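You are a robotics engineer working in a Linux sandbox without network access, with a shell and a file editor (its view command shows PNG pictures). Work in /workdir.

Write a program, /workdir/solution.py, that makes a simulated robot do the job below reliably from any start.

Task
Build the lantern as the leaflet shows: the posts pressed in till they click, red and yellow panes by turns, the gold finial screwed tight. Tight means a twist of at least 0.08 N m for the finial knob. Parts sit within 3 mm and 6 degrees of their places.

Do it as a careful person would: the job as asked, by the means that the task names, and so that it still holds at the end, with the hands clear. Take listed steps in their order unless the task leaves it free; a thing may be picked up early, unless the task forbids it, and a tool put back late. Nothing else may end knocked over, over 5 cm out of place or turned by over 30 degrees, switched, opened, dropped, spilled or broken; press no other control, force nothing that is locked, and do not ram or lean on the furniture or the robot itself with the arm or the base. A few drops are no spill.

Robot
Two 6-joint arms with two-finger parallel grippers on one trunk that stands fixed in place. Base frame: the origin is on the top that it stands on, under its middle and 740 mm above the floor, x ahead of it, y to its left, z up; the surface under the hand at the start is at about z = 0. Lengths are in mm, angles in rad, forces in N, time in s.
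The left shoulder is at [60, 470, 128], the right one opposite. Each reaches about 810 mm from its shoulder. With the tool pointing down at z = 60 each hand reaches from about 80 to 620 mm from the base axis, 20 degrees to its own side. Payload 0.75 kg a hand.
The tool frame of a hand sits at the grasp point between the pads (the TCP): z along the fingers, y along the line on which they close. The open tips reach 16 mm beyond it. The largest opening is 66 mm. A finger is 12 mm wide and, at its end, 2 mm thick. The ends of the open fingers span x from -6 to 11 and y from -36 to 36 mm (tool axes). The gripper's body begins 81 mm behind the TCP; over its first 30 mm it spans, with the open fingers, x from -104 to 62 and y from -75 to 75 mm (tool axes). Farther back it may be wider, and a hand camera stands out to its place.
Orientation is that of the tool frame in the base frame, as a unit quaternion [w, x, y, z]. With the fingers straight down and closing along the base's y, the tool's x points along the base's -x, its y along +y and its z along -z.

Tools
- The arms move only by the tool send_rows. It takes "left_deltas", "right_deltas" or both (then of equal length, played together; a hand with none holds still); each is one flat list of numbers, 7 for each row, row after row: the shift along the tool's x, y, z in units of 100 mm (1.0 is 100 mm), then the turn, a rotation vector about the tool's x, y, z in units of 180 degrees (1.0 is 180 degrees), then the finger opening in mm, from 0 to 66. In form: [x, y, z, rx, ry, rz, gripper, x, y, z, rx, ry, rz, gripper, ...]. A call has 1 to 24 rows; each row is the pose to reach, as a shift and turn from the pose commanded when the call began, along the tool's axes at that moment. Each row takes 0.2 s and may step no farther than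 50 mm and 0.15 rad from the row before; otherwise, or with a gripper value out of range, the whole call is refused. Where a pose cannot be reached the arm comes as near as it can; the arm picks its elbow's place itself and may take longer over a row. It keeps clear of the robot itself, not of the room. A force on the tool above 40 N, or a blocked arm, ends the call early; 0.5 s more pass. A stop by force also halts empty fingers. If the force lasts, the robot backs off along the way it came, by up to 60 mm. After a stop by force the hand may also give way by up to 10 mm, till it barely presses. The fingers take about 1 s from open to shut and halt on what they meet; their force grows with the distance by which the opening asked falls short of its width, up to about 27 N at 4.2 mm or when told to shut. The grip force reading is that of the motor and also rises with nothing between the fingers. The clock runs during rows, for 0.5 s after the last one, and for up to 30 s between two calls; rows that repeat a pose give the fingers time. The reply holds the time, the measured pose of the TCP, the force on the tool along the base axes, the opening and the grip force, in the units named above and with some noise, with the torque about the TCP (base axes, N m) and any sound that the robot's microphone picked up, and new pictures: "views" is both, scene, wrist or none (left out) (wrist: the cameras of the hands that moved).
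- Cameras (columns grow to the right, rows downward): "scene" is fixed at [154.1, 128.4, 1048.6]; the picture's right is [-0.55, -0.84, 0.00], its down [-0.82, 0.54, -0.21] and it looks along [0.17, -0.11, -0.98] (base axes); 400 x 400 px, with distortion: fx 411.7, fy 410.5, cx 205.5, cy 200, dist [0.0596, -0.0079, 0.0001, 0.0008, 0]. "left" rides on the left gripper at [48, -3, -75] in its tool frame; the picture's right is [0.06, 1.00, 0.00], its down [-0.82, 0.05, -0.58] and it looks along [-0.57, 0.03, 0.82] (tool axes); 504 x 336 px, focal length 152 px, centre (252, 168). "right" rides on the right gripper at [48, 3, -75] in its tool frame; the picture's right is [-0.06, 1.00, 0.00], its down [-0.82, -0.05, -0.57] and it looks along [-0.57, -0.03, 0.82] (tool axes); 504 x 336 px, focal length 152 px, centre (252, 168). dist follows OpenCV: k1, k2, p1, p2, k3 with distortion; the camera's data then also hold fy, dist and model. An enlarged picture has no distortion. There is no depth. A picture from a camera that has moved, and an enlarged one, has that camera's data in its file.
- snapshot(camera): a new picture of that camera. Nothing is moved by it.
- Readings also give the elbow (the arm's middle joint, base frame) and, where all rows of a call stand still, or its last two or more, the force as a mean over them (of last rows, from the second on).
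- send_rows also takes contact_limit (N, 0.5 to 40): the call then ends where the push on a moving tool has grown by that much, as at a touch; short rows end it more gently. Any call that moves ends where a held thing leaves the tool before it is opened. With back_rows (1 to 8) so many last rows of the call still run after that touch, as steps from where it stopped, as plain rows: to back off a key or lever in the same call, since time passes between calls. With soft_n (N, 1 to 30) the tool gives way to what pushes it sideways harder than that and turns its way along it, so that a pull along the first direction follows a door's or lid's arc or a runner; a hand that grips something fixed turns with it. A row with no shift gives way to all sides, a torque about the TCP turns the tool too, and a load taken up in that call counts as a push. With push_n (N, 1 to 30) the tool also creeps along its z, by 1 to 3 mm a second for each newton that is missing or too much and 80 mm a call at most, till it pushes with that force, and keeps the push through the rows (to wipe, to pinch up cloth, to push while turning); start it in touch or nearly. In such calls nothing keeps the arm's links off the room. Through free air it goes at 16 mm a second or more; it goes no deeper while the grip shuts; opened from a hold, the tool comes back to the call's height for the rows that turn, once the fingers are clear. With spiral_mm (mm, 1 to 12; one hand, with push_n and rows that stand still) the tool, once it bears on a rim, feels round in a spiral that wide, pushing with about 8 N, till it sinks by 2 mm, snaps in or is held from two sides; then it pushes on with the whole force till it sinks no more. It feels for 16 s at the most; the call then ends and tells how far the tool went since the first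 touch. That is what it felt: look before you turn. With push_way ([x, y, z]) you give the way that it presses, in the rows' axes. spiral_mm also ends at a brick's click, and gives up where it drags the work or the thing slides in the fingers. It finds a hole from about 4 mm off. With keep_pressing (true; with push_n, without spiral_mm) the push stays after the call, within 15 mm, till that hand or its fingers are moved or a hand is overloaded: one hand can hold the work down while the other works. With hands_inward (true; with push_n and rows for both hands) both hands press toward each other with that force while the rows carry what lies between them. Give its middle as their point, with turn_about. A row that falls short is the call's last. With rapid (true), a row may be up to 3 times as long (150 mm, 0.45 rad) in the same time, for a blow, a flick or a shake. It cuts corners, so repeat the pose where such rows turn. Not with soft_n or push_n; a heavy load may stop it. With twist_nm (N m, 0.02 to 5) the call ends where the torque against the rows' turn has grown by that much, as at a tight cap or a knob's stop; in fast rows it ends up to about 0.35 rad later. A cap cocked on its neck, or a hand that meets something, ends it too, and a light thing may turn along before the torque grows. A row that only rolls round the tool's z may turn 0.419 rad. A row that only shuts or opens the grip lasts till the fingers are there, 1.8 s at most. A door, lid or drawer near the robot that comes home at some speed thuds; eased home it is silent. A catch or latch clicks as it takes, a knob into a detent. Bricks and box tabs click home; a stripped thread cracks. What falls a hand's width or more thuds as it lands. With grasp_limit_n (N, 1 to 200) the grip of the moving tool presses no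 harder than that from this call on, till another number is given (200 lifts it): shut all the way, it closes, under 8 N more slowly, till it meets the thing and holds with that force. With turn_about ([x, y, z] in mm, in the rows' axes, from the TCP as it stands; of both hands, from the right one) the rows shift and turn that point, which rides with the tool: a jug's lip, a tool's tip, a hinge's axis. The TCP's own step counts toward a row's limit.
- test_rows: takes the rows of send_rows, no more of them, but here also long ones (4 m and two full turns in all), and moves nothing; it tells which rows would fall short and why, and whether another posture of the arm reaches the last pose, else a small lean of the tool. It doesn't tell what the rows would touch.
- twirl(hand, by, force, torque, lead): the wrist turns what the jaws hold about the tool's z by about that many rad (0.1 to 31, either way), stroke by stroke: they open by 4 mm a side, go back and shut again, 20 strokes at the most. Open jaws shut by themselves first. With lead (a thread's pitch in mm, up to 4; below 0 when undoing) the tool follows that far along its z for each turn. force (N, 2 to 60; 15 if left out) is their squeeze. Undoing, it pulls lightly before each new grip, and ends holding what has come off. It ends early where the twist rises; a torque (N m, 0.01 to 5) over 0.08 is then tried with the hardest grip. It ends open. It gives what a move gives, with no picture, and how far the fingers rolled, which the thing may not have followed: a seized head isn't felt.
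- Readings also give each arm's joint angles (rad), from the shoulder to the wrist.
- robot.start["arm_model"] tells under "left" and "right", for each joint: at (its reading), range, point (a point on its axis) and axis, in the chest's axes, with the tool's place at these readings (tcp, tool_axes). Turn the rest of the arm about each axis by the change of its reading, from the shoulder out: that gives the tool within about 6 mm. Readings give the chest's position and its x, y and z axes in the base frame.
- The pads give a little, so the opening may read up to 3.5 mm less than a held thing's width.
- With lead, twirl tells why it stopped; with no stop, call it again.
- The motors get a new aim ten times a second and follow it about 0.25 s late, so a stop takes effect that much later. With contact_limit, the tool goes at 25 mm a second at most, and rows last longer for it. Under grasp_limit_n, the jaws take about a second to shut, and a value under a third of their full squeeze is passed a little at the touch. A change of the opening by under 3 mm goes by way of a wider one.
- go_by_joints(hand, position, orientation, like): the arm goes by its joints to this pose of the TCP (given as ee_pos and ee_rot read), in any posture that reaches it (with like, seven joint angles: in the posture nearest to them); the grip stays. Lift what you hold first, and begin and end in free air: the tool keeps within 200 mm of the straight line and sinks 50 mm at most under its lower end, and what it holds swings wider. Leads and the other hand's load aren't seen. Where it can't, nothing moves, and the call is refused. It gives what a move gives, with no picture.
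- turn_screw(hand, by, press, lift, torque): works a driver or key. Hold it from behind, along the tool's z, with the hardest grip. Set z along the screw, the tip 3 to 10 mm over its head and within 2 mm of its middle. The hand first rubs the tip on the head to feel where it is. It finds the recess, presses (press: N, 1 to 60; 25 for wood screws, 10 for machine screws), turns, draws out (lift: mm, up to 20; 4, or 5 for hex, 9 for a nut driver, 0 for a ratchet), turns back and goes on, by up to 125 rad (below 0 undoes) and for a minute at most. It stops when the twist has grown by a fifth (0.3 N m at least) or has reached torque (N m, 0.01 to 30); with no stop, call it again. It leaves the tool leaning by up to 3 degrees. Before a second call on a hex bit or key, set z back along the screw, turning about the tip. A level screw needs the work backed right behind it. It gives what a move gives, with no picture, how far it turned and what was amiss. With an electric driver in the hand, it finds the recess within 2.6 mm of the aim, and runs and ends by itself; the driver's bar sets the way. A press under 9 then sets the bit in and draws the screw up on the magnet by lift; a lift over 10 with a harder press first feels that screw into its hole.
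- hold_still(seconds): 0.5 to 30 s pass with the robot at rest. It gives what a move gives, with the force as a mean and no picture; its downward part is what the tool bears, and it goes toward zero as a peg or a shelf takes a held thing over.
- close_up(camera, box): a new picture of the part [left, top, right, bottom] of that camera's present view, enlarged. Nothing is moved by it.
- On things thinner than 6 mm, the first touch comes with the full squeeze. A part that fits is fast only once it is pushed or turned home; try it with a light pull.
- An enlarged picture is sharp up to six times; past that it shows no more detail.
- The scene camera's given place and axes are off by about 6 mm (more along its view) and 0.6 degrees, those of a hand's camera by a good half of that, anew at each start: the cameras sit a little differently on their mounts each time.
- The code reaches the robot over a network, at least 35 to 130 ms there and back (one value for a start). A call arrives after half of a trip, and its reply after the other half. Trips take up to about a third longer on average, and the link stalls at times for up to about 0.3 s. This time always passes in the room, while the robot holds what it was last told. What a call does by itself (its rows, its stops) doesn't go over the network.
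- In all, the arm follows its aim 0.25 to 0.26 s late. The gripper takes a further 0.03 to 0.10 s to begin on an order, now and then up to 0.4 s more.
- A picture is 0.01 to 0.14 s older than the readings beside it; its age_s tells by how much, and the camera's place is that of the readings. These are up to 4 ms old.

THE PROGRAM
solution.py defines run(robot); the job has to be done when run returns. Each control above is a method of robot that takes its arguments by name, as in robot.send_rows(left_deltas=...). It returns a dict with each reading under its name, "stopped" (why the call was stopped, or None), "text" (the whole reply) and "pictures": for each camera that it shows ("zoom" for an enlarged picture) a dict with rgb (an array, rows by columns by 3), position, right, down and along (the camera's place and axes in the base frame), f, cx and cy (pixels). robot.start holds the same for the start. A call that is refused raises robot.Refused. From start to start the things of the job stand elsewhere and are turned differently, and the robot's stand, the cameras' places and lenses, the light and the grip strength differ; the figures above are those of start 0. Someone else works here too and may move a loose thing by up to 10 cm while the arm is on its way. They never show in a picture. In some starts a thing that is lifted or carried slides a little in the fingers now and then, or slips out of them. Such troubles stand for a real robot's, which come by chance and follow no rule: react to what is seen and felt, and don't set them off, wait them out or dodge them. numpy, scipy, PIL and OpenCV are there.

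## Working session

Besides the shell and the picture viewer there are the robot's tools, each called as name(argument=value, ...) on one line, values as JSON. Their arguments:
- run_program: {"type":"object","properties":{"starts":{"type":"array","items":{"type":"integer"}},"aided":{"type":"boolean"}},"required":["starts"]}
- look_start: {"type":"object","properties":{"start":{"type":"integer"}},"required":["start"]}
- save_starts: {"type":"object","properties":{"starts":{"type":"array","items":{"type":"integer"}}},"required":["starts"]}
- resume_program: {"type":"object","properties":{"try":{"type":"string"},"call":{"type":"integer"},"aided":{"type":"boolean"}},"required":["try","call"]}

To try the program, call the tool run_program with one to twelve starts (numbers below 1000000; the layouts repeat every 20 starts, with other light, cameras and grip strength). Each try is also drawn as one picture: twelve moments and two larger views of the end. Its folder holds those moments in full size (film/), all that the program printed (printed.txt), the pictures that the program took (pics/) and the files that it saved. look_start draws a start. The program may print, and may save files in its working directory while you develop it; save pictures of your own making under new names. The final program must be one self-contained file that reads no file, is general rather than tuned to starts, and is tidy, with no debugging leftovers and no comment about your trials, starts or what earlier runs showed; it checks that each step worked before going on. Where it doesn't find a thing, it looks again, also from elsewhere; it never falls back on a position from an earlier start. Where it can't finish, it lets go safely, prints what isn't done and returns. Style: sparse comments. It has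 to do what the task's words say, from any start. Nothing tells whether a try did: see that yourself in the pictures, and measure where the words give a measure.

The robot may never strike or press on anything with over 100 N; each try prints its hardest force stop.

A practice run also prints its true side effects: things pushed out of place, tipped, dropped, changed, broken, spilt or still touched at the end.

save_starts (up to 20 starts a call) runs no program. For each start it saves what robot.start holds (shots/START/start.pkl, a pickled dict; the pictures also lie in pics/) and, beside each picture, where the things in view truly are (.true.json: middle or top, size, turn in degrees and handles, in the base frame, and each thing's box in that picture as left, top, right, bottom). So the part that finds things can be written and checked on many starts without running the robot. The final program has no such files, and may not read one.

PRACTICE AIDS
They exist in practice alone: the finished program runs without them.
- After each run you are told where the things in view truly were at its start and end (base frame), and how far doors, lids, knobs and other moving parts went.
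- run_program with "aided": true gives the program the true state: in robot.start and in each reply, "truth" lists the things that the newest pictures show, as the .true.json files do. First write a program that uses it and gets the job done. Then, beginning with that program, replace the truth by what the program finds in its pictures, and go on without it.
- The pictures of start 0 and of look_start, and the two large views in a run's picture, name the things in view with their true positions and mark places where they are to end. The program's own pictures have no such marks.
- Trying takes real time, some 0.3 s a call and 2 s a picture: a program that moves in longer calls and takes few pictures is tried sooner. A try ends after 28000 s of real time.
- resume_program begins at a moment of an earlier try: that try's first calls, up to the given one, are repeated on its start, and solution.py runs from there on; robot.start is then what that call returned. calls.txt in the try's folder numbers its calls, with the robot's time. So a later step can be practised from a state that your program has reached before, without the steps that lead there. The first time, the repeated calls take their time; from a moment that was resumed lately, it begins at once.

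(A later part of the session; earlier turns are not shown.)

```bash
cd /workdir/dev; cat parts/60_job.py
```

```text
# ---------------------------------------------------------------- the job

ERROR_SPREAD = np.array([0.01, 0.01, 0.01, 0.05, 0.05, 0.05, 1.2, 0.6, 2, 0.01, 0.01, 0.01, 2, 2, 3])
TABLE_CORNERS = np.array([-50.0, -580.0]), np.array([780.0, 540.0])
LOOKOUTS = [(330, 110, 290, 0, 20), (440, 250, 270, -35, 5), (330, 340, 290, -10, 20),
            (170, 250, 290, 0, 0), (230, 150, 290, 40, 0)]
PARKING = np.array([290.0, 410.0, 290.0])
LEAST_SCORE = {PANE: 0.25, POST: 0.3, ROOF: 0.45, FRAME: 0.4, CANDLE: 0.45, FINIAL: 0.55}
TIGHT = 0.08
PECKS = [(0, 0)] + ring_of(1.0, 6) + ring_of(2.0, 10)


class Seat:
    """Where a part goes: a pose on the part that carries it, or on the table.

    sort: whether the part just rests there, clicks in, or is set on a stud
    aside: how far out along the seat's x the part comes in from
    """

    def __init__(self, carrier, T, sort="rest", aside=0.0):
        self.carrier, self.local, self.sort, self.aside = carrier, T, sort, aside

    @property
    def T(self):
        return self.carrier.T @ self.local if self.carrier else self.local

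    def approach(self, kind):
        return self.T[:3, 0] * self.aside + UP * (kind.entry + 20)


class Job:
    def __init__(self, robot):
        self.arms = [Arm(robot, hand) for hand in ("left", "right")]
        self.things, self.decoys = [], []
        self.clutter = np.zeros((0, 5))
        self.base = self.busy = None
        self.floor = 175.0

    def all(self, kind, placed=False):
        return [thing for thing in self.things if thing.kind is kind and thing.placed == placed]

    # ------------------------------------------------------------ moving

    def solids(self, without=None):
        return np.vstack([FIXTURES, self.clutter] + [t.solids() for t in self.things if t is not without])

    def room(self, arm, gap=None):
        return Room(arm, self.solids(arm.load), arm.gap if gap is None else gap, arm.load is not None)

    def travel(self, arm, goal, grip=None):
        if self.busy not in (None, arm):
            self.park(self.busy)
        self.busy = arm
        q = arm.reach(goal) if goal.ndim == 2 else goal
        if q is None:
            raise Trouble(f"out of the {arm.hand} arm's reach")
        room = self.room(arm, max(grip or 0, arm.gap))
        if room.clearance(arm.tool(q)) < 0:
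            raise Trouble(f"no room for the {arm.hand} hand")
        arm.follow(arm.spaced(room.way(q, self.floor), 40), grip)
        arm.fix_aim()

    def travel_to_best(self, arm, tools, cost, grip=None):
        """Goes to the cheapest of these tool poses that is free and within reach."""
        cost = cost + arm.strain(tools)
        room = self.room(arm, max(grip or 0, arm.gap))
        for k in np.argsort(cost)[:np.isfinite(cost).sum()]:
            q = arm.reach(tools[k]) if room.clearance(tools[k]) > 16 else None
            if q is not None:
                return self.travel(arm, q, grip)
        raise Trouble(f"the {arm.hand} hand finds no place to go")

    def park(self, arm, grip=None):
        self.travel(arm, pointing(PARKING * (1, arm.side, 1), -arm.side * 1.2), grip)
        self.busy = None

    def overlook(self, arm, middle, height, turn=0.0):
        """Goes to where the camera has a good view of this point."""
        views = np.array([(lean, aside) for lean in range(0, 50, 10) for aside in range(-60, 61, 30)]) * DEG
        tools = [pointing(middle, arm.heading(middle) + aside, lean) for lean, aside in views]
        tools = np.array([T @ pose((8, 0, (height - middle[2]) / T[2, 2])) for T in tools])
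        self.travel_to_best(arm, tools, 2 * views[:, 0] ** 2 + 2 * (views[:, 1] - turn) ** 2, FULL_OPEN)

    def rise(self, arm, by):
        """Straight up, as far as the arm reaches."""
        for share in (1, 0.7, 0.4):
            T = raised(arm.tool(), by * share)
            if arm.reach(T, arm.q) is not None:
                return arm.glide(T, 10)

    # ------------------------------------------------------------ calibrating

    def find_fingers(self, arm):
        """Sees where the camera sits against the fingers."""
        starts = [pose((x, y, z)) for x in (-5, 0, 5) for y in (-4, 0, 4) for z in (-8, 0, 8)]
        for x, y in (PARKING[:2], (250, 150), (180, 300), (330, 250)):
            self.travel(arm, pointing((x, arm.side * y, 290), -arm.side * 0.3), 44)
            view = arm.look(apply(arm.tool(), [(0, y, z) for y in (-42, 42) for z in (-5, 30)]))
            view.T, view.covered = arm.mount, 0 * view.covered
            edges = finger_edges(arm.gap)
            fit = best_fit([(view, lambda eye: edges)], np.eye(4), (6, 6, 8, 1e-4, 1e-4, 1e-4), 4, starts)
            if fit.share > 0.7:
                arm.lens = inv(fit.T) @ arm.mount
                arm.error[6:9] = gap_between(arm.mount, arm.lens)[:3]
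                return
        raise Trouble(f"cannot make out the {arm.hand} fingers")

    def sight_base(self, view, around, reach):
        fit = best_fit([(view, base_edges)], spot_base(view, around, reach), (20, 20, 20, 0.1, 0.1, 0.1), 7)
        return fit if fit.share > 0.7 and fit.seen > 150 else None

    def find_base(self, arm):
        for x, y in ((300, -40), (400, -40), (200, -40), (300, -170), (300, 100)):
            middle = np.array([x, y, BASE_TOP])
            self.overlook(arm, middle + (30, 0, 0), 260)
            fit = self.sight_base(arm.look(middle + hexagon(200)), middle, 140)
            if fit:
                return np.r_[fit.T[:2, 3], BASE_TOP]
        raise Trouble("the base is not to be seen")

    def study_base(self, arm, middle):
        """Sights the base from many sides, to calibrate the arm and to learn the table's colour."""
        sightings, colours = [], []
        for turn, lean, aside in ((0, 0, 0), (85, 0, 0), (30, 22, 30), (0, 40, 0), (-30, 22, -30),
                                  (-85, 0, 0), (-140, -12, 0), (10, 15, 0)):
            heading = arm.heading(middle)
            for more in (0, 8, 16, 24):
                T = pointing(middle, heading + turn * arm.side * DEG, lean * DEG)
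                T[:3, :3] = rot(polar(-more * DEG, heading + np.pi / 2)) @ T[:3, :3]
                q = arm.reach(T @ pose((8, aside, (215 - middle[2]) / T[2, 2])))
                if q is not None:
                    break
            else:
                continue
            self.travel(arm, q, FULL_OPEN)
            view = arm.look(Thing(BASE, pose(middle)).points(15))
            fit = self.sight_base(view, middle, 60)
            if fit:
                sightings.append((view, inv(view.T) @ fit.T))
                ring = apply(fit.T, rings(115, 40, -BASE_TOP))
                colours += list(view.sample(log_colours(view), view.pixels(ring)[None])[0][view.shows(ring)])
        if len(sightings) < 4:
            raise Trouble(f"the {arm.hand} camera does not see the base")
        arm.table = np.median(colours, 0)
        self.calibrate(arm, sightings)

    def calibrate(self, arm, sightings):
        """Fits the joints' offsets and the camera's mount so that all sightings of the base agree."""
        mean = np.r_[np.zeros(6), gap_between(arm.mount, arm.lens)[:3], np.zeros(6)]
        known = self.base is not None
        start = self.base.T if known else sightings[0][0].T @ sightings[0][1]
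        start = np.array([*start[:2, 3], yaw_of(start)])

        def misses(x):
            error, (bx, by, yaw) = mean + x[:15] * ERROR_SPREAD, start + x[15:] * (not known)
            out = [x[:15], x[15:] * 1e-3]
            for view, seen in sightings:
                T = arm.camera(view.q, error) @ seen
                T = T @ flat(0, 0, 0, -SIXTH * round((yaw_of(T) - yaw) / SIXTH))
                out.append(gap_between(flat(bx, by, BASE_TOP, yaw), T) / (0.3, 0.3, 0.5, 0.003, 0.003, 0.002))
            return np.concatenate(out)

        x = least_squares(misses, np.zeros(18), loss="soft_l1", f_scale=2).x
        arm.error = mean + x[:15] * ERROR_SPREAD
        tips = pose(PADS)
        arm.lens = tips @ pose(R=arm.mount[:3, :3] @ rot(arm.error[9:12]) @ arm.lens[:3, :3].T) @ inv(tips) @ arm.lens
        if not known:
            bx, by, yaw = start + x[15:]
            self.base = Thing(BASE, flat(bx, by, BASE_TOP, yaw))
            self.things.append(self.base)

    # ------------------------------------------------------------ finding the parts

    def look_around(self, arm, shift=(0, 0, 0)):
        views = []
        for x, y, z, heading, lean in LOOKOUTS:
            T = pointing(np.add((x, arm.side * y, z), shift), arm.side * heading * DEG, lean * DEG)
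            if arm.reach(T) is not None and self.room(arm, FULL_OPEN).clearance(T) > 10:
                self.travel(arm, T, FULL_OPEN)
                views.append(arm.look())
        return views

    def get_ready(self):
        for arm in self.arms:
            self.park(arm, 44)
        views, middle = [], None
        for arm in self.arms[::-1]:
            self.find_fingers(arm)
            middle = self.find_base(arm) if middle is None else middle
            self.study_base(arm, middle)
            views += self.look_around(arm)
        for shift in ((60, 0, -20), (-40, -50, 0), None):
            missing = self.take_stock(views)
            if missing is None:
                self.floor = 80.0
                return
            if shift is None:
                raise Trouble(f"the {missing.name} is not to be seen")
            views += [view for arm in self.arms for view in self.look_around(arm, shift)]

    def take_stock(self, views):
        """Finds all parts and obstacles in these views; gives the kind that it misses, if any."""
        survey, found = Survey(views, *TABLE_CORNERS), [self.base]
        survey.discount(found)
        panes = [Thing(PANE, flat(x, y, PANE.rest), "red" if y > 0 else "yellow") for x, y in PANE_SOCKETS]
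        posts = [Thing(POST, flat(x, y, POST.rest)) for x, y in POST_SOCKETS]
        for group, stand, span in ((panes, [Thing(RACK)], 180), (posts, [Thing(HOLDER)], 90),
                                   ([Thing(ROOF)], [], 30), ([Thing(FRAME)], [], 30),
                                   ([Thing(CANDLE)], [], 0), ([Thing(FINIAL)], [], 0)):
            score, T = survey.find(group, span * DEG)
            if score < LEAST_SCORE[group[0].kind]:
                return group[0].kind
            for thing in group if stand else []:
                thing.seat = Seat(stand[0], thing.T)
            for thing in group + stand:
                thing.T = T @ thing.T
            survey.discount(group + stand)
            found += group + stand
        self.things = found
        self.clutter = survey.clutter(np.vstack([FIXTURES[1:]] + [thing.solids() for thing in found]))
        under_hands = norm(abs(self.clutter[:, :2]) - PARKING[:2]) < 150
        self.clutter[under_hands, 4] = np.minimum(self.clutter[under_hands, 4], PARKING[2] - 70)
        return None

    def search_for(self, arm, thing):
        """Looks for a part that is not where it was: nearby first, then all over."""
        kind, middle = thing.kind, thing.T[:3, 3] * (1, 1, 0)
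        stand = [thing.carrier] if thing.carrier else []
        group = [t for t in self.things if t is thing or t.carrier in stand]
        span = 30 * DEG if len(group) > 2 or kind in (FRAME, ROOF) else 0
        layout = [Thing(kind, pose(-middle) @ t.T, t.tint) for t in group]
        views = []
        for wide in (False, True):
            if wide:
                views += [view for each in self.arms for view in self.look_around(each)]
            for turn in () if wide else (-50, 0, 50):
                self.overlook(arm, middle, 260, turn * DEG)
                views.append(arm.look())
            survey = Survey(views, *(TABLE_CORNERS if wide else (middle - 230, middle + 230)))
            survey.discount([t for t in self.things + self.decoys if t not in group + stand])
            score, T = survey.find(layout, span)
            if score > LEAST_SCORE[kind]:
                for t in group + stand:
                    t.T = T @ pose(-middle) @ t.T
                return
        raise Trouble(f"the {kind.name} is not to be seen")
```

```bash
cd /workdir/dev; cat parts/70_handle.py
```

```text
    # ------------------------------------------------------------ looking at a part

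    def clear_of(self, view, thing):
        """The view with all that stands before the thing marked as covered."""
        def in_the_way(other):
            nearer = norm(other.T[:2, 3] - view.T[:2, 3]) < norm(thing.T[:2, 3] - view.T[:2, 3])
            higher = other.T[2, 3] + other.kind.height > thing.T[2, 3] + 15
            return other is not thing and higher and (nearer or thing.kind.height < 20)

        return view.without(filter(in_the_way, self.things))

    def sight(self, arm, thing, reach):
        """A fit of a part that stands within `reach` of where it was."""
        view = self.clear_of(arm.look(thing.points(reach + 6)), thing)
        away = thing.T[:3, 3] - view.T[:3, 3]
        heading = np.arctan2(away[1], away[0])
        doubt = np.array([reach, reach, 1.5, 0.005, 0.005, reach / 60 if thing.kind.folds < 12 else 1e-3])
        if thing.kind.folds < 12:
            starts = [pose(polar(reach * (k < 4), heading + k * np.pi / 2)) @ thing.T @ flat(0, 0, 0, a * reach * DEG)
                      for k in range(5) for a in (-1, 0, 1)]
        else:
            starts = [pose(polar(d * reach, heading)) @ thing.T for d in (-1, -0.5, 0.5, 1)]
        return best_fit([(view, thing.edges)], thing.T, doubt, reach, starts)

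    def is_gone(self, arm, thing):
        """True if the part's place is in view and the part is not just there."""
        fit = self.sight(arm, thing, 3)
        return fit.seen > 30 and fit.share < 0.5

    def sight_lantern(self, arm, reach):
        """A fit of the base, helped by the tops of the posts that stand in it."""
        posts = self.all(POST, True)
        view = arm.look(np.vstack([thing.points(reach + 6) for thing in [self.base, *posts]]))
        sights = [(self.clear_of(view, self.base), base_edges)]
        if posts:
            crown = crown_edges([inv(self.base.T) @ post.T for post in posts])
            sights.append((view.without([arm.load] if arm.load else []), crown))
        starts = [self.base.T @ pose(shift) for shift in ring_of(reach, 6, 0)] if reach > 3 else []
        return best_fit(sights, self.base.T, (reach, reach, 0.8, 0.004, 0.004, reach / 150), max(reach, 2.5), starts)

    def sight_carrier(self, arm, carrier, reach):
        """Where the base or a built-in part is, as seen from here; None if it is not seen well."""
        for reach in (reach, 9):
            fit = self.sight_lantern(arm, reach) if carrier is self.base else self.sight(arm, carrier, reach)
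            if fit.share > 0.55 and fit.good > 15:
                return fit.T
        return None

    def check_carrier(self, arm, carrier, turn=0):
        """Looks where the part that is to carry the next one stands."""
        height = max([235] + [t.T[2, 3] + t.kind.height + 90 for t in self.things if t.seat and t.T[2, 3] > 100])
        for attempt, aside in enumerate((0, -45, 45, 0, -45, 45)):
            self.overlook(arm, carrier.T[:3, 3], height, (turn + aside) * DEG)
            if attempt > 2 and carrier is self.base:
                self.trace_base(arm)
            T = self.sight_carrier(arm, carrier, 5)
            if T is not None:
                return self.move_carrier(carrier, T)
        raise Trouble(f"the {carrier.kind.name} is not where it was")

    def trace_base(self, arm):
        """Looks for the base farther off, in case it has been moved."""
        middle, yaw = self.base.T[:3, 3], yaw_of(self.base.T)
        view = arm.look(middle + hexagon(200))
        rough = spot_base(view, middle, 110)
        self.move_carrier(self.base, flat(*rough[:3, 3], yaw + wrap(yaw_of(rough) - yaw, SIXTH)))
        fit = self.sight_lantern(arm, 9)
        self.move_carrier(self.base, fit.T if fit.share > 0.6 and fit.good > 60 else flat(*middle, yaw))

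    def move_carrier(self, carrier, T):
        """Takes note that the carrier is seen at T; gives the change, tilt and height included."""
        level, back = flat(*T[:2, 3], carrier.T[2, 3], yaw_of(T)), inv(carrier.T)
        for thing in self.things:
            if thing.rests_on(carrier):
                thing.T = level @ back @ thing.T
        carrier.T = level
        return T @ back

    def fit_load(self, arm, sights, hold, turns, give):
        """The best fit of the load: as it is thought to sit, or slid and turned from `hold`."""
        pads = arm.tool() @ pose(PADS)
        guesses = [arm.held()] + [raised(pads @ step((0, 0, 0, 0, a * DEG, 0)) @ pose(-PADS) @ hold, -slide)
                                  for slide in np.arange(-2.5, 28, 2.5) for a in turns]
        fits = []
        for k, guess in enumerate(guesses):
            lever = carried(inv(guess) @ pads) * give
            fit = Fit(sights, guess, lever @ lever.T + np.diag([0, 0, 1.0, 0, 0, 0]), 2)
            fit.surprise += (k > 0) * (2 + 0.03 * fit.seen)
            fits.append(fit)
        return best_of(fits)

    def sight_load(self, arm, jolted):
        """Sees how the part sits in the fingers: it may slide down, and a touch may turn it."""
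        thing = arm.load
        thing.T = arm.held()
        sights = [(self.clear_of(arm.look(thing.points(16)), thing), thing.edges)]
        for turns in ([0], range(-8, 9, 2), range(-21, 22, 3))[jolted:]:
            fit = self.fit_load(arm, sights, arm.first_hold, turns, (1.2, 0.7, 0.8, 0.012, 0.03, 0.012))
            if fit.share > 0.6:
                break
        if fit.share > 0.5:
            arm.hold = inv(arm.tool()) @ fit.T

    def sight_slide(self, arm):
        """Sees whether the part has slid further; a busy background does not mislead this."""
        thing = arm.load
        thing.T = arm.held()
        sights = [(self.clear_of(arm.look(thing.points(16)), thing), thing.edges)]
        fit = self.fit_load(arm, sights, arm.hold, [0], (0.15, 0.1, 0.1, 1e-3, 2e-3, 1e-3))
        slide = (thing.T - fit.T)[2, 3]
        if fit.share > 0.55 and slide > 1.5:
            arm.hold = inv(arm.tool()) @ raised(thing.T, -slide)

    def show_against_table(self, arm, toward):
        """Carries the load to where the camera sees it against bare table."""
        here = raised(arm.tool(), self.floor + 10 - self.room(arm).lowest(arm.tool()))
        spots = table_grid(toward - 300, toward + 300, 25).reshape(-1, 3) + UP * here[2, 3]
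        turns = [wrap(arm.heading(spot) - arm.heading(here[:3, 3])) for spot in spots]
        tools = np.array([pose(spot, rot(UP * turn) @ here[:3, :3]) for spot, turn in zip(spots, turns)])
        eyes = apply_all(tools, [arm.lens[:3, 3]])
        rays = apply_all(tools, apply(arm.hold, np.outer((0, 0.4, 0.7), UP * arm.load.kind.height))) - eyes
        behind = (eyes - rays * eyes[..., 2:] / rays[..., 2:])[..., None, :2]
        solids = self.solids(arm.load)[1:]
        bare = (norm(behind - solids[:, :2]) - solids[:, 2]).min((1, 2))
        detour = norm(spots - here[:3, 3]) + norm(spots - toward)
        self.travel_to_best(arm, tools, np.maximum(45 - bare, 0) / 6 + detour / 100)

    # ------------------------------------------------------------ picking

    def best_turn(self, arm, room, T, turns, grip, approach):
        """Of the part's like poses T @ turn, the one that suits the arm best, and its cost."""
        tools = np.array([pose(approach * share) @ T @ turns @ grip for share in (0, 0.5, 1)])
        cost = arm.strain(tools).mean(0)
        open_ = np.isfinite(cost)
        if open_.any():
            clear = room.clearance(tools[:, open_]).min(0)
            cost[open_] += np.where(clear > 1, np.maximum(12 - clear, 0) ** 2 / 30, np.inf)
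        for k in np.argsort(cost)[:3]:
            if np.isfinite(cost[k]) and all(arm.reach(tool) is not None for tool in tools[::2, k]):
                return T @ turns[k], cost[k]
        return T, np.inf

    def plan(self, things, seat, failed=()):
        """The cheapest way to bring one of these things to the seat: cost, arm, thing, its pose, grip.

        A way costs more for each time that it has failed.
        """
        kind, best = things[0].kind, (np.inf, None, None, None, None)
        for arm in self.arms:
            for thing in sorted(things, key=lambda t: norm(t.T[:3, 3] - arm.shoulder))[:2]:
                taking, putting = (Room(arm, self.solids(thing), gap) for gap in (kind.opening, kind.width + 12))
                for grip, cost in kind.grips:
                    cost += 1.5 * sum(a is arm and t is thing and g is grip for a, t, g in failed)
                    if cost < best[0]:
                        T, more = self.best_turn(arm, taking, thing.T, kind.turns, grip, UP * (kind.brink + 20))
                        cost += more
                    if cost < best[0]:
                        cost += self.best_turn(arm, putting, seat.T, kind.turns, grip, 1.3 * seat.approach(kind))[1]
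                    if cost < best[0]:
                        best = cost, arm, thing, T, grip
        return best

    def locate(self, arm, thing, reach):
        """Where to grip the part, as seen from here, or None. A pane is taken upright, as its slot runs."""
        if thing.carrier:
            before, T = thing.T, self.sight_carrier(arm, thing.carrier, reach)
            if T is not None:
                change = self.move_carrier(thing.carrier, T)
                if thing.kind is PANE:
                    return change @ before
            elif self.is_gone(arm, thing.carrier):
                return None
        fit = self.sight(arm, thing, reach)
        if fit.share < 0.5 or fit.good < 15:
            return None
        thing.T = fit.T
        return fit.T

    def take(self, arm, thing, grip):
        """Goes down on the part, looking at it on the way, grips it and lifts it; False if that fails."""
        kind = thing.kind
        self.travel(arm, raised(thing.T @ grip, kind.brink + 20), kind.opening)
        for reach, height in ((6, kind.brink), (2.5, 0)):
            P = self.locate(arm, thing, reach)
            if P is None:
                return False
            path = arm.line(raised(P @ grip, height), 10)
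            arm.follow(path, **({} if height else {"contact_limit": 32}))
        arm.settle(path[-1], PADS, 0.9, 4)
        arm.set_grip(0, grasp_limit_n=200)
        if not arm.grips(kind):
            return False
        between_pads = gap_between(arm.tool(), P @ grip) * (1, 0, 1, 0, 1, 0)
        arm.hold = arm.first_hold = step(between_pads) @ inv(grip)
        arm.load, thing.sunk = thing, -np.inf
        thing.T = P = flat(*P[:3, 3], yaw_of(P))
        thing.seat = thing.seat or Seat(None, P)
        if not self.draw_out(arm, thing.seat, P):
            arm.load, thing.T = None, P
        return arm.load is thing

    def fetch(self, things, seat):
        """Picks up one of these like parts, so that it can be put into the seat; gives the arm."""
        tried = []
        for attempt in range(6):
            _, arm, thing, T, grip = self.plan(things, seat, tried[1:])
            if arm is None:
                raise Trouble(f"no arm can bring the {things[0].kind.name} to its place")
            thing.T = T
            tried.append((arm, thing, grip))
            try:
                if self.take(arm, thing, grip):
                    return arm
            except Trouble:
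                if arm.load:
                    self.recover(arm, thing)
                else:
                    self.back_off(arm, thing)
                continue
            self.back_off(arm, thing)
            if attempt == 2 and thing.kind in (CANDLE, FINIAL):
                self.decoys.append(Thing(thing.kind, thing.T))
            self.search_for(arm, thing)
        raise Trouble(f"cannot get hold of the {things[0].kind.name}")

    # ------------------------------------------------------------ putting in

    def draw_out(self, arm, seat, P):
        """Takes the load from its pose P in the seat to where the seat is approached from.

        If a light carrier clings to the load, both are set down again, and the answer is False.
        """
        approach, start = seat.approach(arm.load.kind), arm.tool()
        over = raised(P, approach[2]) @ inv(arm.hold)
        arm.glide(over, 7)
        if seat.carrier and seat.carrier.kind in (RACK, HOLDER, ROOF) and self.is_gone(arm, seat.carrier):
            arm.glide(start, 4)
            if arm.tool()[2, 3] < start[2, 3] + 3:
                return False
            arm.glide(over, 7)
        if seat.aside:
            arm.glide(pose(approach) @ P @ inv(arm.hold), 5)
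        return True

    def line_up(self, arm, seat, again):
        """Brings the load over the seat, and gives its pose in the seat as seen from there."""
        kind, approach = arm.load.kind, seat.approach(arm.load.kind)
        if again or kind in (PANE, FINIAL):
            self.show_against_table(arm, seat.T[:3, 3])
        self.sight_load(arm, again)
        room = Room(arm, self.solids(arm.load), kind.width + 12)
        P, cost = self.best_turn(arm, room, seat.T, kind.turns, inv(arm.hold), approach)
        if not np.isfinite(cost):
            raise Trouble(f"the {kind.name} does not reach its place as it is held")
        self.travel(arm, pose(approach) @ P @ inv(arm.hold))
        if seat.carrier and kind not in (FRAME, ROOF):
            T = self.sight_carrier(arm, seat.carrier, 2)
            if T is None:
                raise Trouble(f"the {seat.carrier.kind.name} is not where it was")
            P = self.move_carrier(seat.carrier, T) @ P
        self.sight_slide(arm)
        if seat.aside:
            arm.glide(raised(P, kind.entry + 8) @ inv(arm.hold), 4)
        return P

    def peck(self, arm, touch):
        """Hovers just over the pose of first touch, then dips by the shoulder; tells how far it sank."""
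        q = arm.line(touch @ inv(arm.hold), 50)[-1]
        rise = np.eye(6)[1] / arm.jacobian(q, touch[:3, 3])[2, 1]
        arm.glide(arm.tool(q + 5 * rise), 4)
        arm.settle(q + (arm.held()[2, 3] - touch[2, 3]) * rise, arm.hold[:3, 3], 0.6, 3)
        dip = (arm.held()[2, 3] - touch[2, 3] + 6) * rise
        arm.follow([arm.q - dip * k / 3 for k in (1, 2, 3)])
        return touch[2, 3] - arm.held()[2, 3]

    def feel_in(self, arm, seat, P, offsets):
        """Pecks about P till the load sinks in; gives the pose at which it did, or None.

        A stud takes the finial only a little way, so its top is felt first, well off the middle.
        """
        touch, stud = raised(P, arm.load.kind.entry), seat.sort == "stud"
        rim = self.peck(arm, pose(6.5 * arm.tool()[:3, 1]) @ touch) if stud else 1
        for x, y in offsets:
            sunk = self.peck(arm, pose((x, y, 0)) @ touch)
            if sunk > rim + 2:
                return pose((x / 2, y / 2, 0)) @ P
            if sunk < -4 or norm((arm.held() - touch)[:2, 3] - (x, y)) > 5:
                break
            rim = min(rim, sunk) if stud else rim
        return None

    def press_home(self, arm, seat, P):
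        """Presses the load down to P; tells whether it got there."""
        for force in {"click": (1, 4, 9, 15), "rest": (1, 3), "stud": (0.5,)}[seat.sort]:
            arm.press(P @ inv(arm.hold), arm.hold[:3, 3], force)
            short = arm.held()[2, 3] - P[2, 3]
            home = "snap" in arm.heard if seat.sort == "click" else short < 1.8 or seat.sort == "stud"
            if home or short < -3:
                break
        arm.relax()
        return short > -3.5 and (home or short < (3.2 if seat.sort == "rest" else 1))

    def fit_in(self, arm, seat):
        """Puts the load into the seat and lets go of it."""
        thing = arm.load
        for attempt, offsets in enumerate((PECKS[:7], PECKS, PECKS)):
            P, arm.heard = self.line_up(arm, seat, attempt > 0), ""
            found = self.feel_in(arm, seat, P, offsets)
            if found is not None and self.press_home(arm, seat, found):
                return self.let_go(arm, seat, P)
            if not self.draw_out(arm, seat, P):
                return self.let_go(arm, seat, P)
        raise Trouble(f"the {thing.kind.name} does not go into its place")

    def let_go(self, arm, seat, P):
        thing, arm.load = arm.load, None
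        turn = max(thing.kind.turns, key=lambda turn: np.trace((inv(seat.T @ turn) @ P)[:3, :3]))
        thing.T, thing.seat = seat.T @ turn, seat if seat.carrier else None
        thing.sunk = thing.kind.entry if thing.kind is PANE else -np.inf
        arm.set_grip(thing.kind.width + 14)
        self.rise(arm, thing.kind.brink + 5)

    def sight_seated(self, arm, thing):
        """How far a part's middle is seen from where it belongs, along its own axes; None if it is not seen."""
        view = self.clear_of(arm.look(thing.points(12)), thing)
        lean = 0.04 if thing.kind is PANE else 0.01
        starts = [raised(thing.T, dz) @ step((0, 0, 0, 0, a * lean, 0)) for dz in (0, 6) for a in (-1.6, -0.8, 0, 0.8, 1.6)]
        fit = best_fit([(view, thing.edges)], thing.T, (0.8, 0.8, 3, 0.01, lean, 0.01), 3, starts)
        middle = UP * thing.kind.height / 2
        return apply(inv(thing.T) @ fit.T, middle) - middle if fit.share > 0.45 else None

    def confirm(self, arm, thing):
        """Makes sure that the part has stayed in its seat."""
        if thing.seat.sort != "rest":
            return
        for turn in (None, 0, 50):
            if turn is not None:
                self.check_carrier(arm, self.base, turn)
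            off = self.sight_seated(arm, thing)
            if off is not None and off[2] < 4:
                return
        raise Trouble(f"the {thing.kind.name} is not in its place")

    def install(self, things, seat):
        """Takes one of these like parts, puts it into the seat, and gives it."""
        for attempt in range(4):
            if attempt or things[0].kind in (FRAME, ROOF, FINIAL):
                self.check_carrier(self.plan(things, seat)[1] or self.nearest_arm(seat.T), seat.carrier)
            arm = self.fetch(things, seat)
            thing = arm.load
            try:
                self.fit_in(arm, seat)
                self.confirm(arm, thing)
                thing.placed = True
                return thing
            except Trouble:
                self.recover(arm, thing)
        raise Trouble(f"the {things[0].kind.name} does not go into its place")

    def back_off(self, arm, thing):
        arm.fix_aim()
        arm.set_grip(thing.kind.opening)
        self.rise(arm, 50)

    def recover(self, arm, thing):
        """Puts the load back where it came from, or looks for it if it is lost."""
        if arm.load:
            arm.fix_aim()
            arm.set_grip(0)
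            if arm.grips(thing.kind):
                self.rise(arm, 25)
                return self.fit_in(arm, thing.seat)
            thing.T = arm.held()
        arm.load = thing.seat = None
        thing.T = flat(*thing.T[:2, 3], thing.kind.rest, yaw_of(thing.T))
        self.back_off(arm, thing)
        self.search_for(arm, thing)

    def set_down(self, arm):
        """Stands the load, if there is one, on bare table."""
        if not arm.load:
            return
        here, solids = arm.held(), self.solids(arm.load)[1:]
        spots = table_grid(here[:3, 3] - 350, here[:3, 3] + 350, 25).reshape(-1, 3)
        bare = (norm(spots[:, None, :2] - solids[:, :2]) - solids[:, 2]).min(1)
        spots = spots[(bare > 45 + norm(arm.load.kind.balls[:, :2]).max()) & (spots[:, 0] > 100) & (abs(spots[:, 1]) < 420)]
        tools = np.array([flat(x, y, 40, yaw_of(here) + wrap(arm.heading((x, y)) - arm.heading(here[:3, 3])))
                          @ inv(arm.hold) for x, y, _ in spots])
        self.travel_to_best(arm, tools, norm(spots - here[:3, 3]) / 100)
        self.sight_slide(arm)
        seat = Seat(None, flat(*arm.held()[:2, 3], 0, yaw_of(arm.held())))
        arm.glide(seat.T @ inv(arm.hold), 5, contact_limit=20)
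        self.let_go(arm, seat, seat.T)

    def nearest_arm(self, T):
        return min(self.arms, key=lambda arm: norm(T[:3, 3] - arm.shoulder))
```

```bash
cd /workdir/dev; cat parts/80_build.py
```

```text
    # ------------------------------------------------------------ the steps

    def is_taken(self, seat):
        return any(thing.placed and norm((thing.T - seat.T)[:3, 3]) < 8 for thing in self.things)

    def put_candle(self):
        if self.all(CANDLE):
            self.install(self.all(CANDLE), Seat(self.base, pose(-12 * UP)))

    def put_posts(self):
        arm = self.nearest_arm(self.all(HOLDER)[0].T)
        seats = [Seat(self.base, raised(hole_place(k), -11), "click") for k in range(6)]
        for seat in sorted(seats, key=lambda seat: -norm(seat.T[:3, 3] - arm.shoulder)):
            if not self.is_taken(seat):
                self.install(self.all(POST), seat)

    def put_panes(self):
        arm = self.nearest_arm(self.all(RACK)[0].T)
        seats = [Seat(self.base, raised(slot_place(k), -12), aside=30) for k in range(6)]
        far = np.argmax([norm(seat.T[:3, 3] - arm.shoulder) for seat in seats])
        for k, seat in enumerate(seats[far:] + seats[:far]):
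            if self.is_taken(seat):
                continue
            panes = [pane for pane in self.all(PANE) if pane.tint == ("red", "yellow")[k % 2]]
            if self.plan(panes, seat)[0] > 5:
                panes = self.pass_on(panes, seat, [s for s in seats if s is not seat and not self.is_taken(s)])
            self.install(panes, seat)

    def pass_on(self, panes, seat, free):
        """Stands a pane in a slot from which the other arm can bring it to the seat, if that is easier."""
        costs = [self.plan(panes, via)[0] + self.plan([Thing(PANE, via.T)], seat)[0] for via in free]
        if min(costs, default=np.inf) >= self.plan(panes, seat)[0]:
            return panes
        pane = self.install(panes, free[np.argmin(costs)])
        pane.placed = False
        return [pane]

    def straighten_panes(self):
        """A pane may tip against the wall of its slot; goes round till all stand upright."""
        for _ in range(4):
            if not sum(self.steady(pane) for pane in self.all(PANE, True)):
                return

    def sight_lean(self, arm, pane):
        """The pane's place as seen from here, and how far it leans off it at the grip (nan: not seen)."""
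        before, T = pane.T, self.sight_carrier(arm, self.base, 2)
        place = before if T is None else self.move_carrier(self.base, T) @ before
        view = self.clear_of(arm.look(pane.points(12)), pane)
        starts = [place @ step((0, 0, 0, 0, lean, 0)) for lean in (-0.06, -0.03, 0.03, 0.06)]
        fit = best_fit([(view, pane.edges)], place, (0.3, 0.5, 0.5, 0.003, 0.04, 0.005), 3, starts)
        return place, apply(inv(place) @ fit.T, 112 * UP)[0] if fit.share > 0.45 and T is not None else np.nan

    def steady(self, pane):
        """Looks along the pane, and nudges it between the fingers till it stays upright; True if it did lean."""
        _, arm, _, T, grip = self.plan([pane], Seat(None, pane.T))
        if arm is None:
            return False
        pane.T = T
        self.travel(arm, raised(T @ grip, PANE.brink + 10), 28)
        for attempt in range(12):
            place, lean = self.sight_lean(arm, pane)
            if not abs(lean) > 1.4:
                break
            path = arm.line(place @ pose((-0.4 * np.sign(lean), 0, 0)) @ grip, 8)
            arm.follow(path)
            arm.settle(path[-1], PADS, 0.4, 4, across=place[:2, 0])
            arm.relax()
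            arm.set_grip(*[7.2] * 8)
            arm.set_grip(28)
        if attempt:
            self.rise(arm, PANE.brink + 5)
        return attempt > 0

    def put_frame(self):
        if self.all(FRAME):
            self.straighten_panes()
            self.install(self.all(FRAME), Seat(self.base, pose(122 * UP)))

    def put_roof(self):
        if self.all(ROOF):
            self.install(self.all(ROOF), Seat(self.all(FRAME, True)[0], pose(5 * UP)))

    def put_finial(self):
        seat = Seat(self.all(ROOF, True)[0], pose(60 * UP), "stud")
        arm = self.nearest_arm(seat.T)
        for _ in range(3):
            finial = self.install(self.all(FINIAL), seat) if self.all(FINIAL) else self.all(FINIAL, True)[0]
            if self.screw_tight(arm, seat):
                return
            self.check_carrier(arm, seat.carrier)
            off = self.sight_seated(arm, finial)
            if off is None or off[2] > 4:
                finial.T, finial.placed = raised(seat.T, 7), False
        raise Trouble("the finial does not get tight")

    def screw_tight(self, arm, seat):
        """Turns the finial down in long strokes of the wrist, and then tightens it."""
        middle = seat.T[:3, 3] + 25 * UP
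        for lean in np.arange(0, 12) * DEG:
            upright = pointing(middle, arm.heading(middle), lean) @ pose(-10 * UP)
            if np.isfinite(arm.strain(upright)):
                break
        behind = upright @ pose((45, 0, -8))
        self.travel(arm, behind, 44)
        arm.glide(upright, 8)
        unrolled, tight = arm.q[5], False
        for _ in range(16):
            arm.roll(-2.6 - arm.q[5])
            arm.fix_aim()
            q = arm.line(upright @ flat(0, 0, 0, arm.q[5] - unrolled), 50)[-1]
            arm.follow([q])
            arm.settle(q, 10 * UP, 0.7, 3)
            arm.set_grip(0, grasp_limit_n=14)
            there = arm.grips(FINIAL)
            tight = there and self.stroke(arm)
            arm.relax(42, grasp_limit_n=200)
            if tight or not there:
                break
        arm.roll(unrolled - arm.q[5])
        arm.fix_aim()
        arm.glide(behind, 8)
        return tight

    def stroke(self, arm):
        """One slow stroke, bearing down so that the loose roof stays put; True once the finial is tight."""
        start = arm.tool()
        arm.press(start, PADS, 4, 2)
        for _ in range(8):
            stopped, twist = arm.roll(min(1.2, 2.2 - arm.q[5]), 0.055, twist_nm=0.06)
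            if (stopped or twist > 0.13) and self.tighten(arm):
                return True
            if arm.q[5] > 2 or norm((arm.tool() - start)[:2, 3]) > 5:
                break
        return False

    def tighten(self, arm):
        """Turns on in small steps, with a hard grip, up to the thread's end; False if the finial turns freely."""
        arm.set_grip(0, grasp_limit_n=200)
        arm.press(arm.tool(), PADS, 4, 2)
        twists = [0.0]
        while len(twists) < 7 or (max(twists[-6:]) > TIGHT and len(twists) < 32):
            twists.append(arm.roll(0.014)[1])
            if min(twists[-2:]) > 3 * TIGHT or twists[-1] > 4 * TIGHT:
                return True
        arm.set_grip(0, grasp_limit_n=14)
        return len(twists) == 32 and np.median(twists) > 1.7 * TIGHT

    def build(self):
        """Does all that is still to be done."""
        if not self.all(HOLDER):
            self.get_ready()
        for put in (self.put_candle, self.put_posts, self.put_panes, self.put_frame, self.put_roof, self.put_finial):
            put()

    def withdraw(self):
        """Empties the working hand and takes it away."""
        for act in (self.set_down, self.park) if self.busy else ():
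            try:
                act(self.busy)
            except Trouble as trouble:
                print(f"Trouble: {trouble}.")

    def not_done(self):
        if not self.all(HOLDER):
            return "everything"
        parts = [thing.kind.name for thing in self.things if thing.kind.grips and not thing.placed]
        return ", ".join(parts + ["tightening the finial"])


def run(robot):
    job = Job(robot)
    for _ in range(3):
        try:
            job.build()
            print("The lantern is built.")
            return
        except Trouble as trouble:
            print(f"Trouble: {trouble}.")
        finally:
            job.withdraw()
    print(f"Not done: {job.not_done()}.")
```

```bash
cd /workdir/runs; grep -n -B12 -A25 TROUBLE 043_start71/trace.txt | cut -c1-220; for s in 030_* 031_* 039_* 043_*; do n=$(grep -c " find " $s/trace.txt); echo -n "$s:$n "; done
```

```text
370-[712 1091s]   LEAN right [349.83 -15.71] -0.41 gap 28.5 fingers +1.66
371-[712 1091s] upright
372-[715 1097s]   fit sight_lantern slack 2.5 moved [ 0.44 -0.29  0.03] [-0.02 -0.15  0.05] share 0.67 good 147 at [291.38 -16.08  30.03]
373-[716 1097s]   fit sight_lean slack 3 moved [ 0.32  0.18 -0.45] [-0.05  0.14 -0.04] share 1.00 good 52 at [321.28 -66.83  17.67]
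374-[716 1097s]   LEAN right [320.93 -67.01] +0.06 gap 28.5 fingers -0.51
375-[716 1097s] upright
376-[716 1097s] checkpoint 13
377-[716 1097s] === install frame 13
378-[721 1108s]   fit sight_lantern slack 5 moved [-0.44 -0.57 -0.24] [-0.03 -0.02  0.03] share 0.72 good 191 at [290.94 -16.65  29.76]
379-[724 1113s]   fit sight frame slack 6 moved [-1.45  1.1   0.37] [ 0.08 -0.24  0.98] share 0.91 good 114 at [ 78.55 177.6    0.37]
380-[726 1116s]   fit sight frame slack 2.5 moved [ 0.02  0.03 -0.21] [0.07 0.02 0.07] share 0.93 good 106 at [ 78.57 177.63   0.16]
381-[729 1122s]    <send_rows>  stopped in row 9 (left hand): the held thing left the tool; the commanded pose is now the measured one
382:[729 1122s] TROUBLE left arm stopped: stopped in row 9 (left hand): the held thing left the tool; the commanded pose is now the measured one ['take', 'draw_out', 'glide', 'follow', 'send']
383-[743 1139s] find frame 0.59 [ 78.74 177.89] 0
384-[746 1144s]   fit sight frame slack 6 moved [ 1.12 -0.84 -0.23] [-0.14  0.09  0.34] share 0.94 good 117 at [ 79.86 177.05  -0.23]
385-[748 1146s]   fit sight frame slack 2.5 moved [-0.06  0.74  0.14] [ 0.24 -0.25 -0.11] share 0.94 good 106 at [ 79.8  177.79  -0.1 ]
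386-[751 1152s] take frame brown left True gap 32.1 lean 7 hold dev [ 0.1  -0.17  0.36  0.01  0.01 -0.  ]
387-[752 1152s]   fit sight_load frame 1 share 0.96 good 79
388-[752 1152s] sight_load [-0.   -0.11  0.25  0.2   0.07 -0.39]
389-[755 1158s]   fit slide frame 1 share 0.89 good 73
390-[755 1158s] sight_slide [0. 0. 0. 0. 0. 0.]
391-[755 1158s] line_up [290.94 -16.65 152.  ] q [ 1.1   0.48  0.98 -0.15  1.57  0.5 ] gap 32.1
392-[759 1164s]   peck 7.0 off [-0.14  0.28]
393-[760 1166s]   press 1 short [ 0.25 -0.4  -0.36]  F [2.5, -7.6, 11.6] gap 32.1
394-[763 1170s] LET GO left [290.94 -16.65 152.  ]
395-[764 1170s]   fit sight_seated frame slack 3 moved [-0.02  0.1   0.37] [ 0.35  0.   -0.1 ] share 0.89 good 102 at [290.92 -16.55 152.37]
396-[764 1170s] seated frame [290.94 -16.65] [0.01 0.06 0.37]
397-[764 1170s] checkpoint 14
398-[764 1170s] === install roof 14
399-[769 1180s]   fit sight frame slack 5 moved [ 0.03 -0.06 -0.08] [-0.12 -0.04  0.06] share 0.97 good 189 at [290.97 -16.71 151.92]
400-[772 1186s]   fit sight roof slack 6 moved [-0.12 -0.21  0.46] [-0.07 -0.14  3.34] share 0.93 good 183 at [ 123.88 -229.71    0.46]
401-[774 1188s]   fit sight roof slack 2.5 moved [0.03 0.12 0.1 ] [-0.01  0.03  0.03] share 0.88 good 163 at [ 123.92 -229.59    0.56]
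402-[777 1195s] take roof red right True gap 27.0 lean 14 hold dev [ 0.76  0.    0.95  0.   -0.24  0.  ]
403-[778 1195s]   fit sight_load roof 1 share 0.89 good 106
404-[778 1195s] sight_load [-0.24 -0.04  0.19 -0.01  0.11  0.16]
405-[782 1203s]   fit slide roof 1 share 0.95 good 113
406-[782 1203s] sight_slide [0. 0. 0. 0. 0. 0.]
407-[782 1203s] line_up [290.97 -16.71 157.  ] q [ 1.05  0.41  0.97  0.09  1.6  -0.49] gap 27.0
030_start32:6 030_start33:6 030_start34:6 030_start35:6 030_start36:6 030_start37:6 030_start38:6 030_start39:18 030_start40:6 030_start41:6 030_start42:6 030_start43:7 031_start39:6 031_start44:6 031_start45:6 031_start46:6 031_start47:7 031_start48:6 031_start49:6 031_start50:6 031_start51:14 031_start52:6 031_start53:6 031_start54:6 039_start55:6 039_start56:6 039_start57:6 039_start58:18 039_start59:6 039_start60:6 039_start61:6 039_start62:6 039_start63:6 039_start64:6 039_start65:6 039_start66:6 043_start67:6 043_start68:6 043_start69:6 043_start70:6 043_start71:15 043_start72:6 043_start73:6 043_start74:6 043_start75:7 043_start76:6 043_start77:6 043_start78:6 
```

View /workdir/runs/043_start71/film.png

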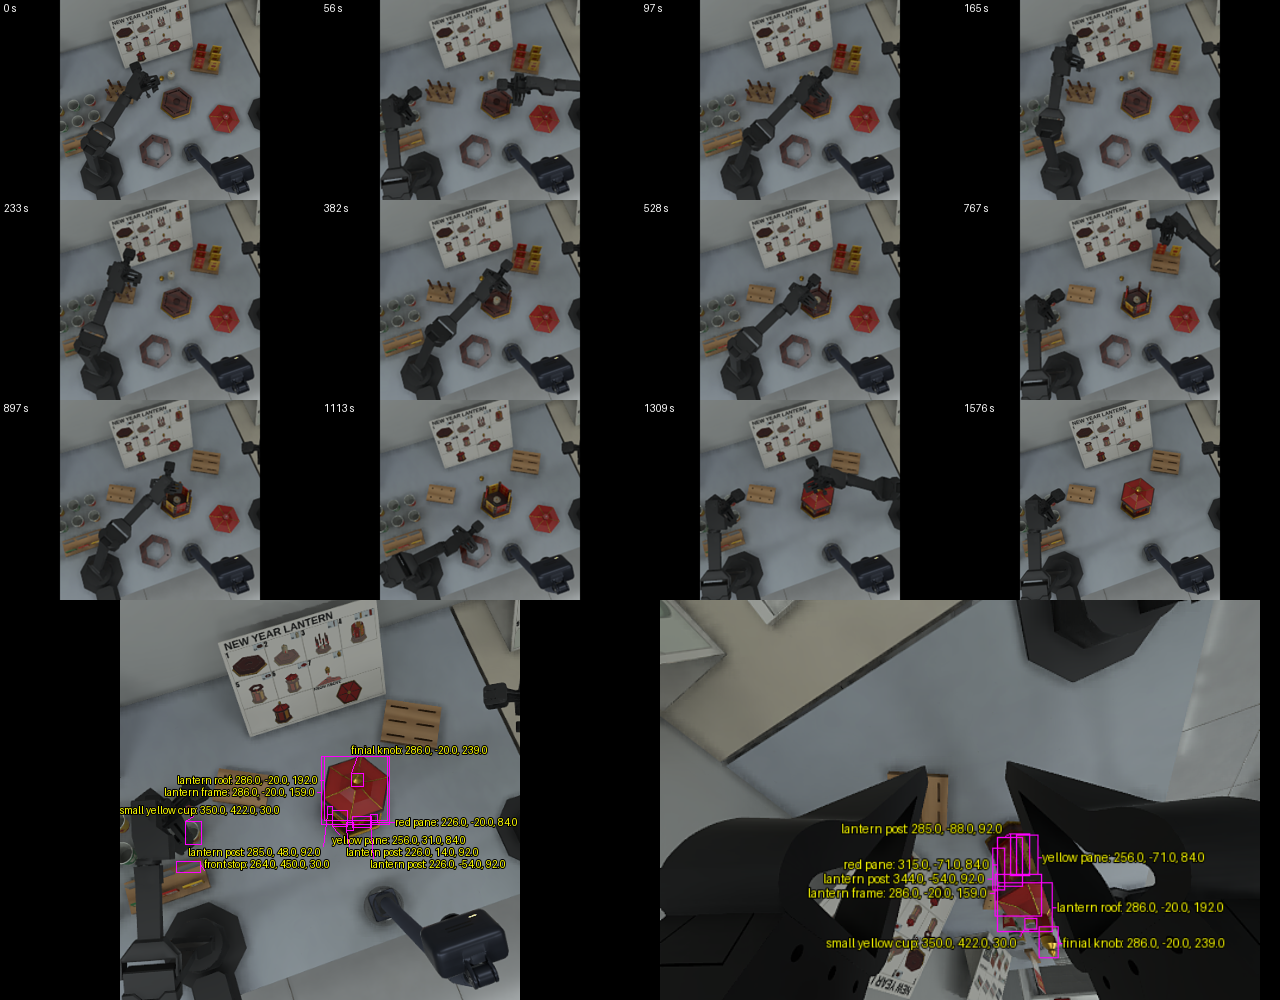

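```bash
cd /workdir/runs; grep -H "left the tool" 0*/trace.txt | grep -v TROUBLE | cut -c1-200; echo; grep -H TROUBLE 02[5-9]*/trace.txt 03[01]*/trace.txt 043*/trace.txt | cut -c1-230 | head -30; echo; for s in 043_start75 031_start47 030_start43 031_start51 030_start39 043_start71 039_start58; do echo == $s; grep -n " find " $s/trace.txt | tail -n +7 | cut -c1-120; done
```

```text
025_start10/trace.txt:[588 944s]    <send_rows>  stopped in row 9 (right hand): the held thing left the tool; the commanded pose is now the measured one
028_start2/trace.txt:[700 1074s]    <send_rows>  stopped in row 7 (left hand): the held thing left the tool; the commanded pose is now the measured one
030_start43/trace.txt:[646 976s]    <send_rows>  stopped in row 8 (right hand): the held thing left the tool; the commanded pose is now the measured one
043_start71/trace.txt:[729 1122s]    <send_rows>  stopped in row 9 (left hand): the held thing left the tool; the commanded pose is now the measured one

025_start0/trace.txt:[471 792s] TROUBLE the pane does not go into its place ['build', 'put_panes', 'install', 'install', 'fit_in']
025_start0/trace.txt:[667 1058s] TROUBLE the pane does not go into its place ['put_panes', 'install', 'install', 'recover', 'fit_in']
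025_start10/trace.txt:[588 944s] TROUBLE right arm stopped: stopped in row 9 (right hand): the held thing left the tool; the commanded pose is now the measured one ['new', 'line_up', 'travel', 'follow', 'send']
025_start10/trace.txt:[688 1075s] TROUBLE cannot get hold of the roof ['build', 'put_roof', 'install', 'install', 'fetch']
025_start13/trace.txt:[443 714s] TROUBLE the base is not where it was ['install', 'install', 'fit_in', 'new', 'line_up']
025_start13/trace.txt:[599 952s] TROUBLE the pane does not go into its place ['put_panes', 'install', 'install', 'recover', 'fit_in']
025_start14/trace.txt:[463 758s] TROUBLE the pane does not reach its place as it is held ['install', 'install', 'fit_in', 'new', 'line_up']
025_start14/trace.txt:[469 765s] TROUBLE the pane does not reach its place as it is held ['install', 'recover', 'fit_in', 'new', 'line_up']
025_start4/trace.txt:[136 215s] TROUBLE the base is not where it was ['install', 'install', 'fit_in', 'new', 'line_up']
028_start10/trace.txt:[891 1237s] TROUBLE the base is not where it was ['build', 'put_frame', 'install', 'install', 'check_carrier']
028_start14/trace.txt:[447 732s] TROUBLE no arm can bring the pane to its place ['build', 'put_panes', 'install', 'install', 'fetch']
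028_start16/trace.txt:[895 1260s] TROUBLE the base is not where it was ['body', 'build', 'put_frame', 'straighten_panes', 'check_carrier']
028_start18/trace.txt:[401 658s] TROUBLE no arm can bring the pane to its place ['build', 'put_panes', 'install', 'install', 'fetch']
028_start19/trace.txt:[400 643s] TROUBLE the pane is not to be seen ['put_panes', 'install', 'install', 'fetch', 'search_for']
028_start2/trace.txt:[700 1074s] TROUBLE left arm stopped: stopped in row 7 (left hand): the held thing left the tool; the commanded pose is now the measured one ['new', 'line_up', 'travel', 'follow', 'send']
028_start2/trace.txt:[745 1138s] TROUBLE the finial is not to be seen ['put_finial', 'install', 'install', 'recover', 'search_for']
028_start3/trace.txt:[403 652s] TROUBLE the pane does not go into its place ['build', 'put_panes', 'install', 'install', 'fit_in']
028_start3/trace.txt:[471 765s] TROUBLE the pane does not go into its place ['put_panes', 'install', 'install', 'recover', 'fit_in']
029_start23/trace.txt:[825 1276s] TROUBLE the finial is not to be seen ['put_finial', 'install', 'install', 'fetch', 'search_for']
029_start23/trace.txt:[879 1360s] TROUBLE the finial is not to be seen ['put_finial', 'install', 'install', 'fetch', 'search_for']
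029_start26/trace.txt:[283 462s] TROUBLE the post does not go into its place ['build', 'put_posts', 'install', 'install', 'fit_in']
029_start26/trace.txt:[477 754s] TROUBLE cannot get hold of the post ['build', 'put_posts', 'install', 'install', 'fetch']
029_start26/trace.txt:[569 881s] TROUBLE cannot get hold of the post ['build', 'put_posts', 'install', 'install', 'fetch']
029_start29/trace.txt:[334 534s] TROUBLE the pane does not go into its place ['put_panes', 'pass_on', 'install', 'install', 'fit_in']
030_start39/trace.txt:[341 507s] TROUBLE cannot get hold of the post ['build', 'put_posts', 'install', 'install', 'fetch']
030_start39/trace.txt:[433 639s] TROUBLE cannot get hold of the post ['build', 'put_posts', 'install', 'install', 'fetch']
030_start43/trace.txt:[646 976s] TROUBLE right arm stopped: stopped in row 8 (right hand): the held thing left the tool; the commanded pose is now the measured one ['new', 'line_up', 'travel', 'follow', 'send']
043_start71/trace.txt:[729 1122s] TROUBLE left arm stopped: stopped in row 9 (left hand): the held thing left the tool; the commanded pose is now the measured one ['take', 'draw_out', 'glide', 'follow', 'send']

== 043_start75
338:[599 923s] find frame 0.91 [260. 233.] 3
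== 031_start47
337:[579 930s] find frame 0.75 [191. 193.] 0
== 030_start43
374:[659 992s] find roof 0.89 [  59.37 -216.82] -23
== 031_start51
28:[127 201s] find roof 0.87 [ 122.5 -229.5] 3
29:[127 201s] find frame 0.37 [ 83.  175.5] -3
30:[161 262s] find pane 0.41 [ 468.44 -256.56] -29
31:[161 262s] find post 0.54 [438.07 259.57] -27
32:[161 262s] find roof 0.87 [ 122.5 -229.5] 3
33:[161 262s] find frame 0.55 [ 80.  176.5] -8
34:[161 262s] find candle 0.66 [446. -39.] 0
35:[161 262s] find finial 0.82 [453.   14.5] 0
== 030_start39
139:[266 402s] find post 0.76 [529.43  18.37] 0
143:[281 423s] find post 0.75 [529.43  18.37] 0
147:[296 444s] find post 0.75 [529.43  18.37] 0
151:[311 465s] find post 0.75 [529.43  18.37] 0
155:[326 486s] find post 0.74 [529.43  18.37] 0
159:[341 507s] find post 0.75 [529.43  18.37] 0
167:[358 534s] find post 0.75 [529.43  18.37] 0
171:[373 555s] find post 0.74 [529.43  18.37] 0
175:[388 576s] find post 0.74 [529.43  18.37] 0
179:[403 597s] find post 0.74 [529.43  18.37] 0
183:[418 618s] find post 0.75 [529.43  18.37] 0
187:[433 639s] find post 0.75 [529.43  18.37] 0
== 043_start71
28:[129 208s] find roof 0.87 [ 122.5 -229.5] 3
29:[129 208s] find frame 0.36 [ 81.5 176.5] -9
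30:[167 276s] find pane 0.42 [ 468.44 -256.56] -29
31:[167 276s] find post 0.55 [439.57 259.57] -28
32:[167 276s] find roof 0.87 [ 124.  -229.5] -3
33:[167 276s] find frame 0.55 [ 80.  176.5] -8
34:[167 276s] find candle 0.65 [444.5 -40.5] 0
35:[167 276s] find finial 0.8 [452.5  14.5] 0
383:[743 1139s] find frame 0.59 [ 78.74 177.89] 0
== 039_start58
52:[140 222s] find post 0.33 [467.04 -19.25] 0
55:[154 243s] find post 0.25 [272.04 205.25] 0
56:[188 297s] find post 0.5 [458.5  23.5] 0
61:[206 326s] find post 0.34 [465.76 -18.58] 0
64:[220 347s] find post 0.29 [549.26 -20.08] 0
65:[254 401s] find post 0.52 [459.  23.] 0
88:[306 482s] find post 0.33 [466.98 -18.81] 0
91:[320 503s] find post 0.28 [443.48 181.19] 0
92:[354 557s] find post 0.51 [460.   21.5] 0
97:[372 586s] find post 0.35 [466.66 -19.43] 0
154:[462 724s] find post 0.32 [444.66 182.07] 0
157:[478 749s] find post 0.57 [461.16  22.07] 0
```

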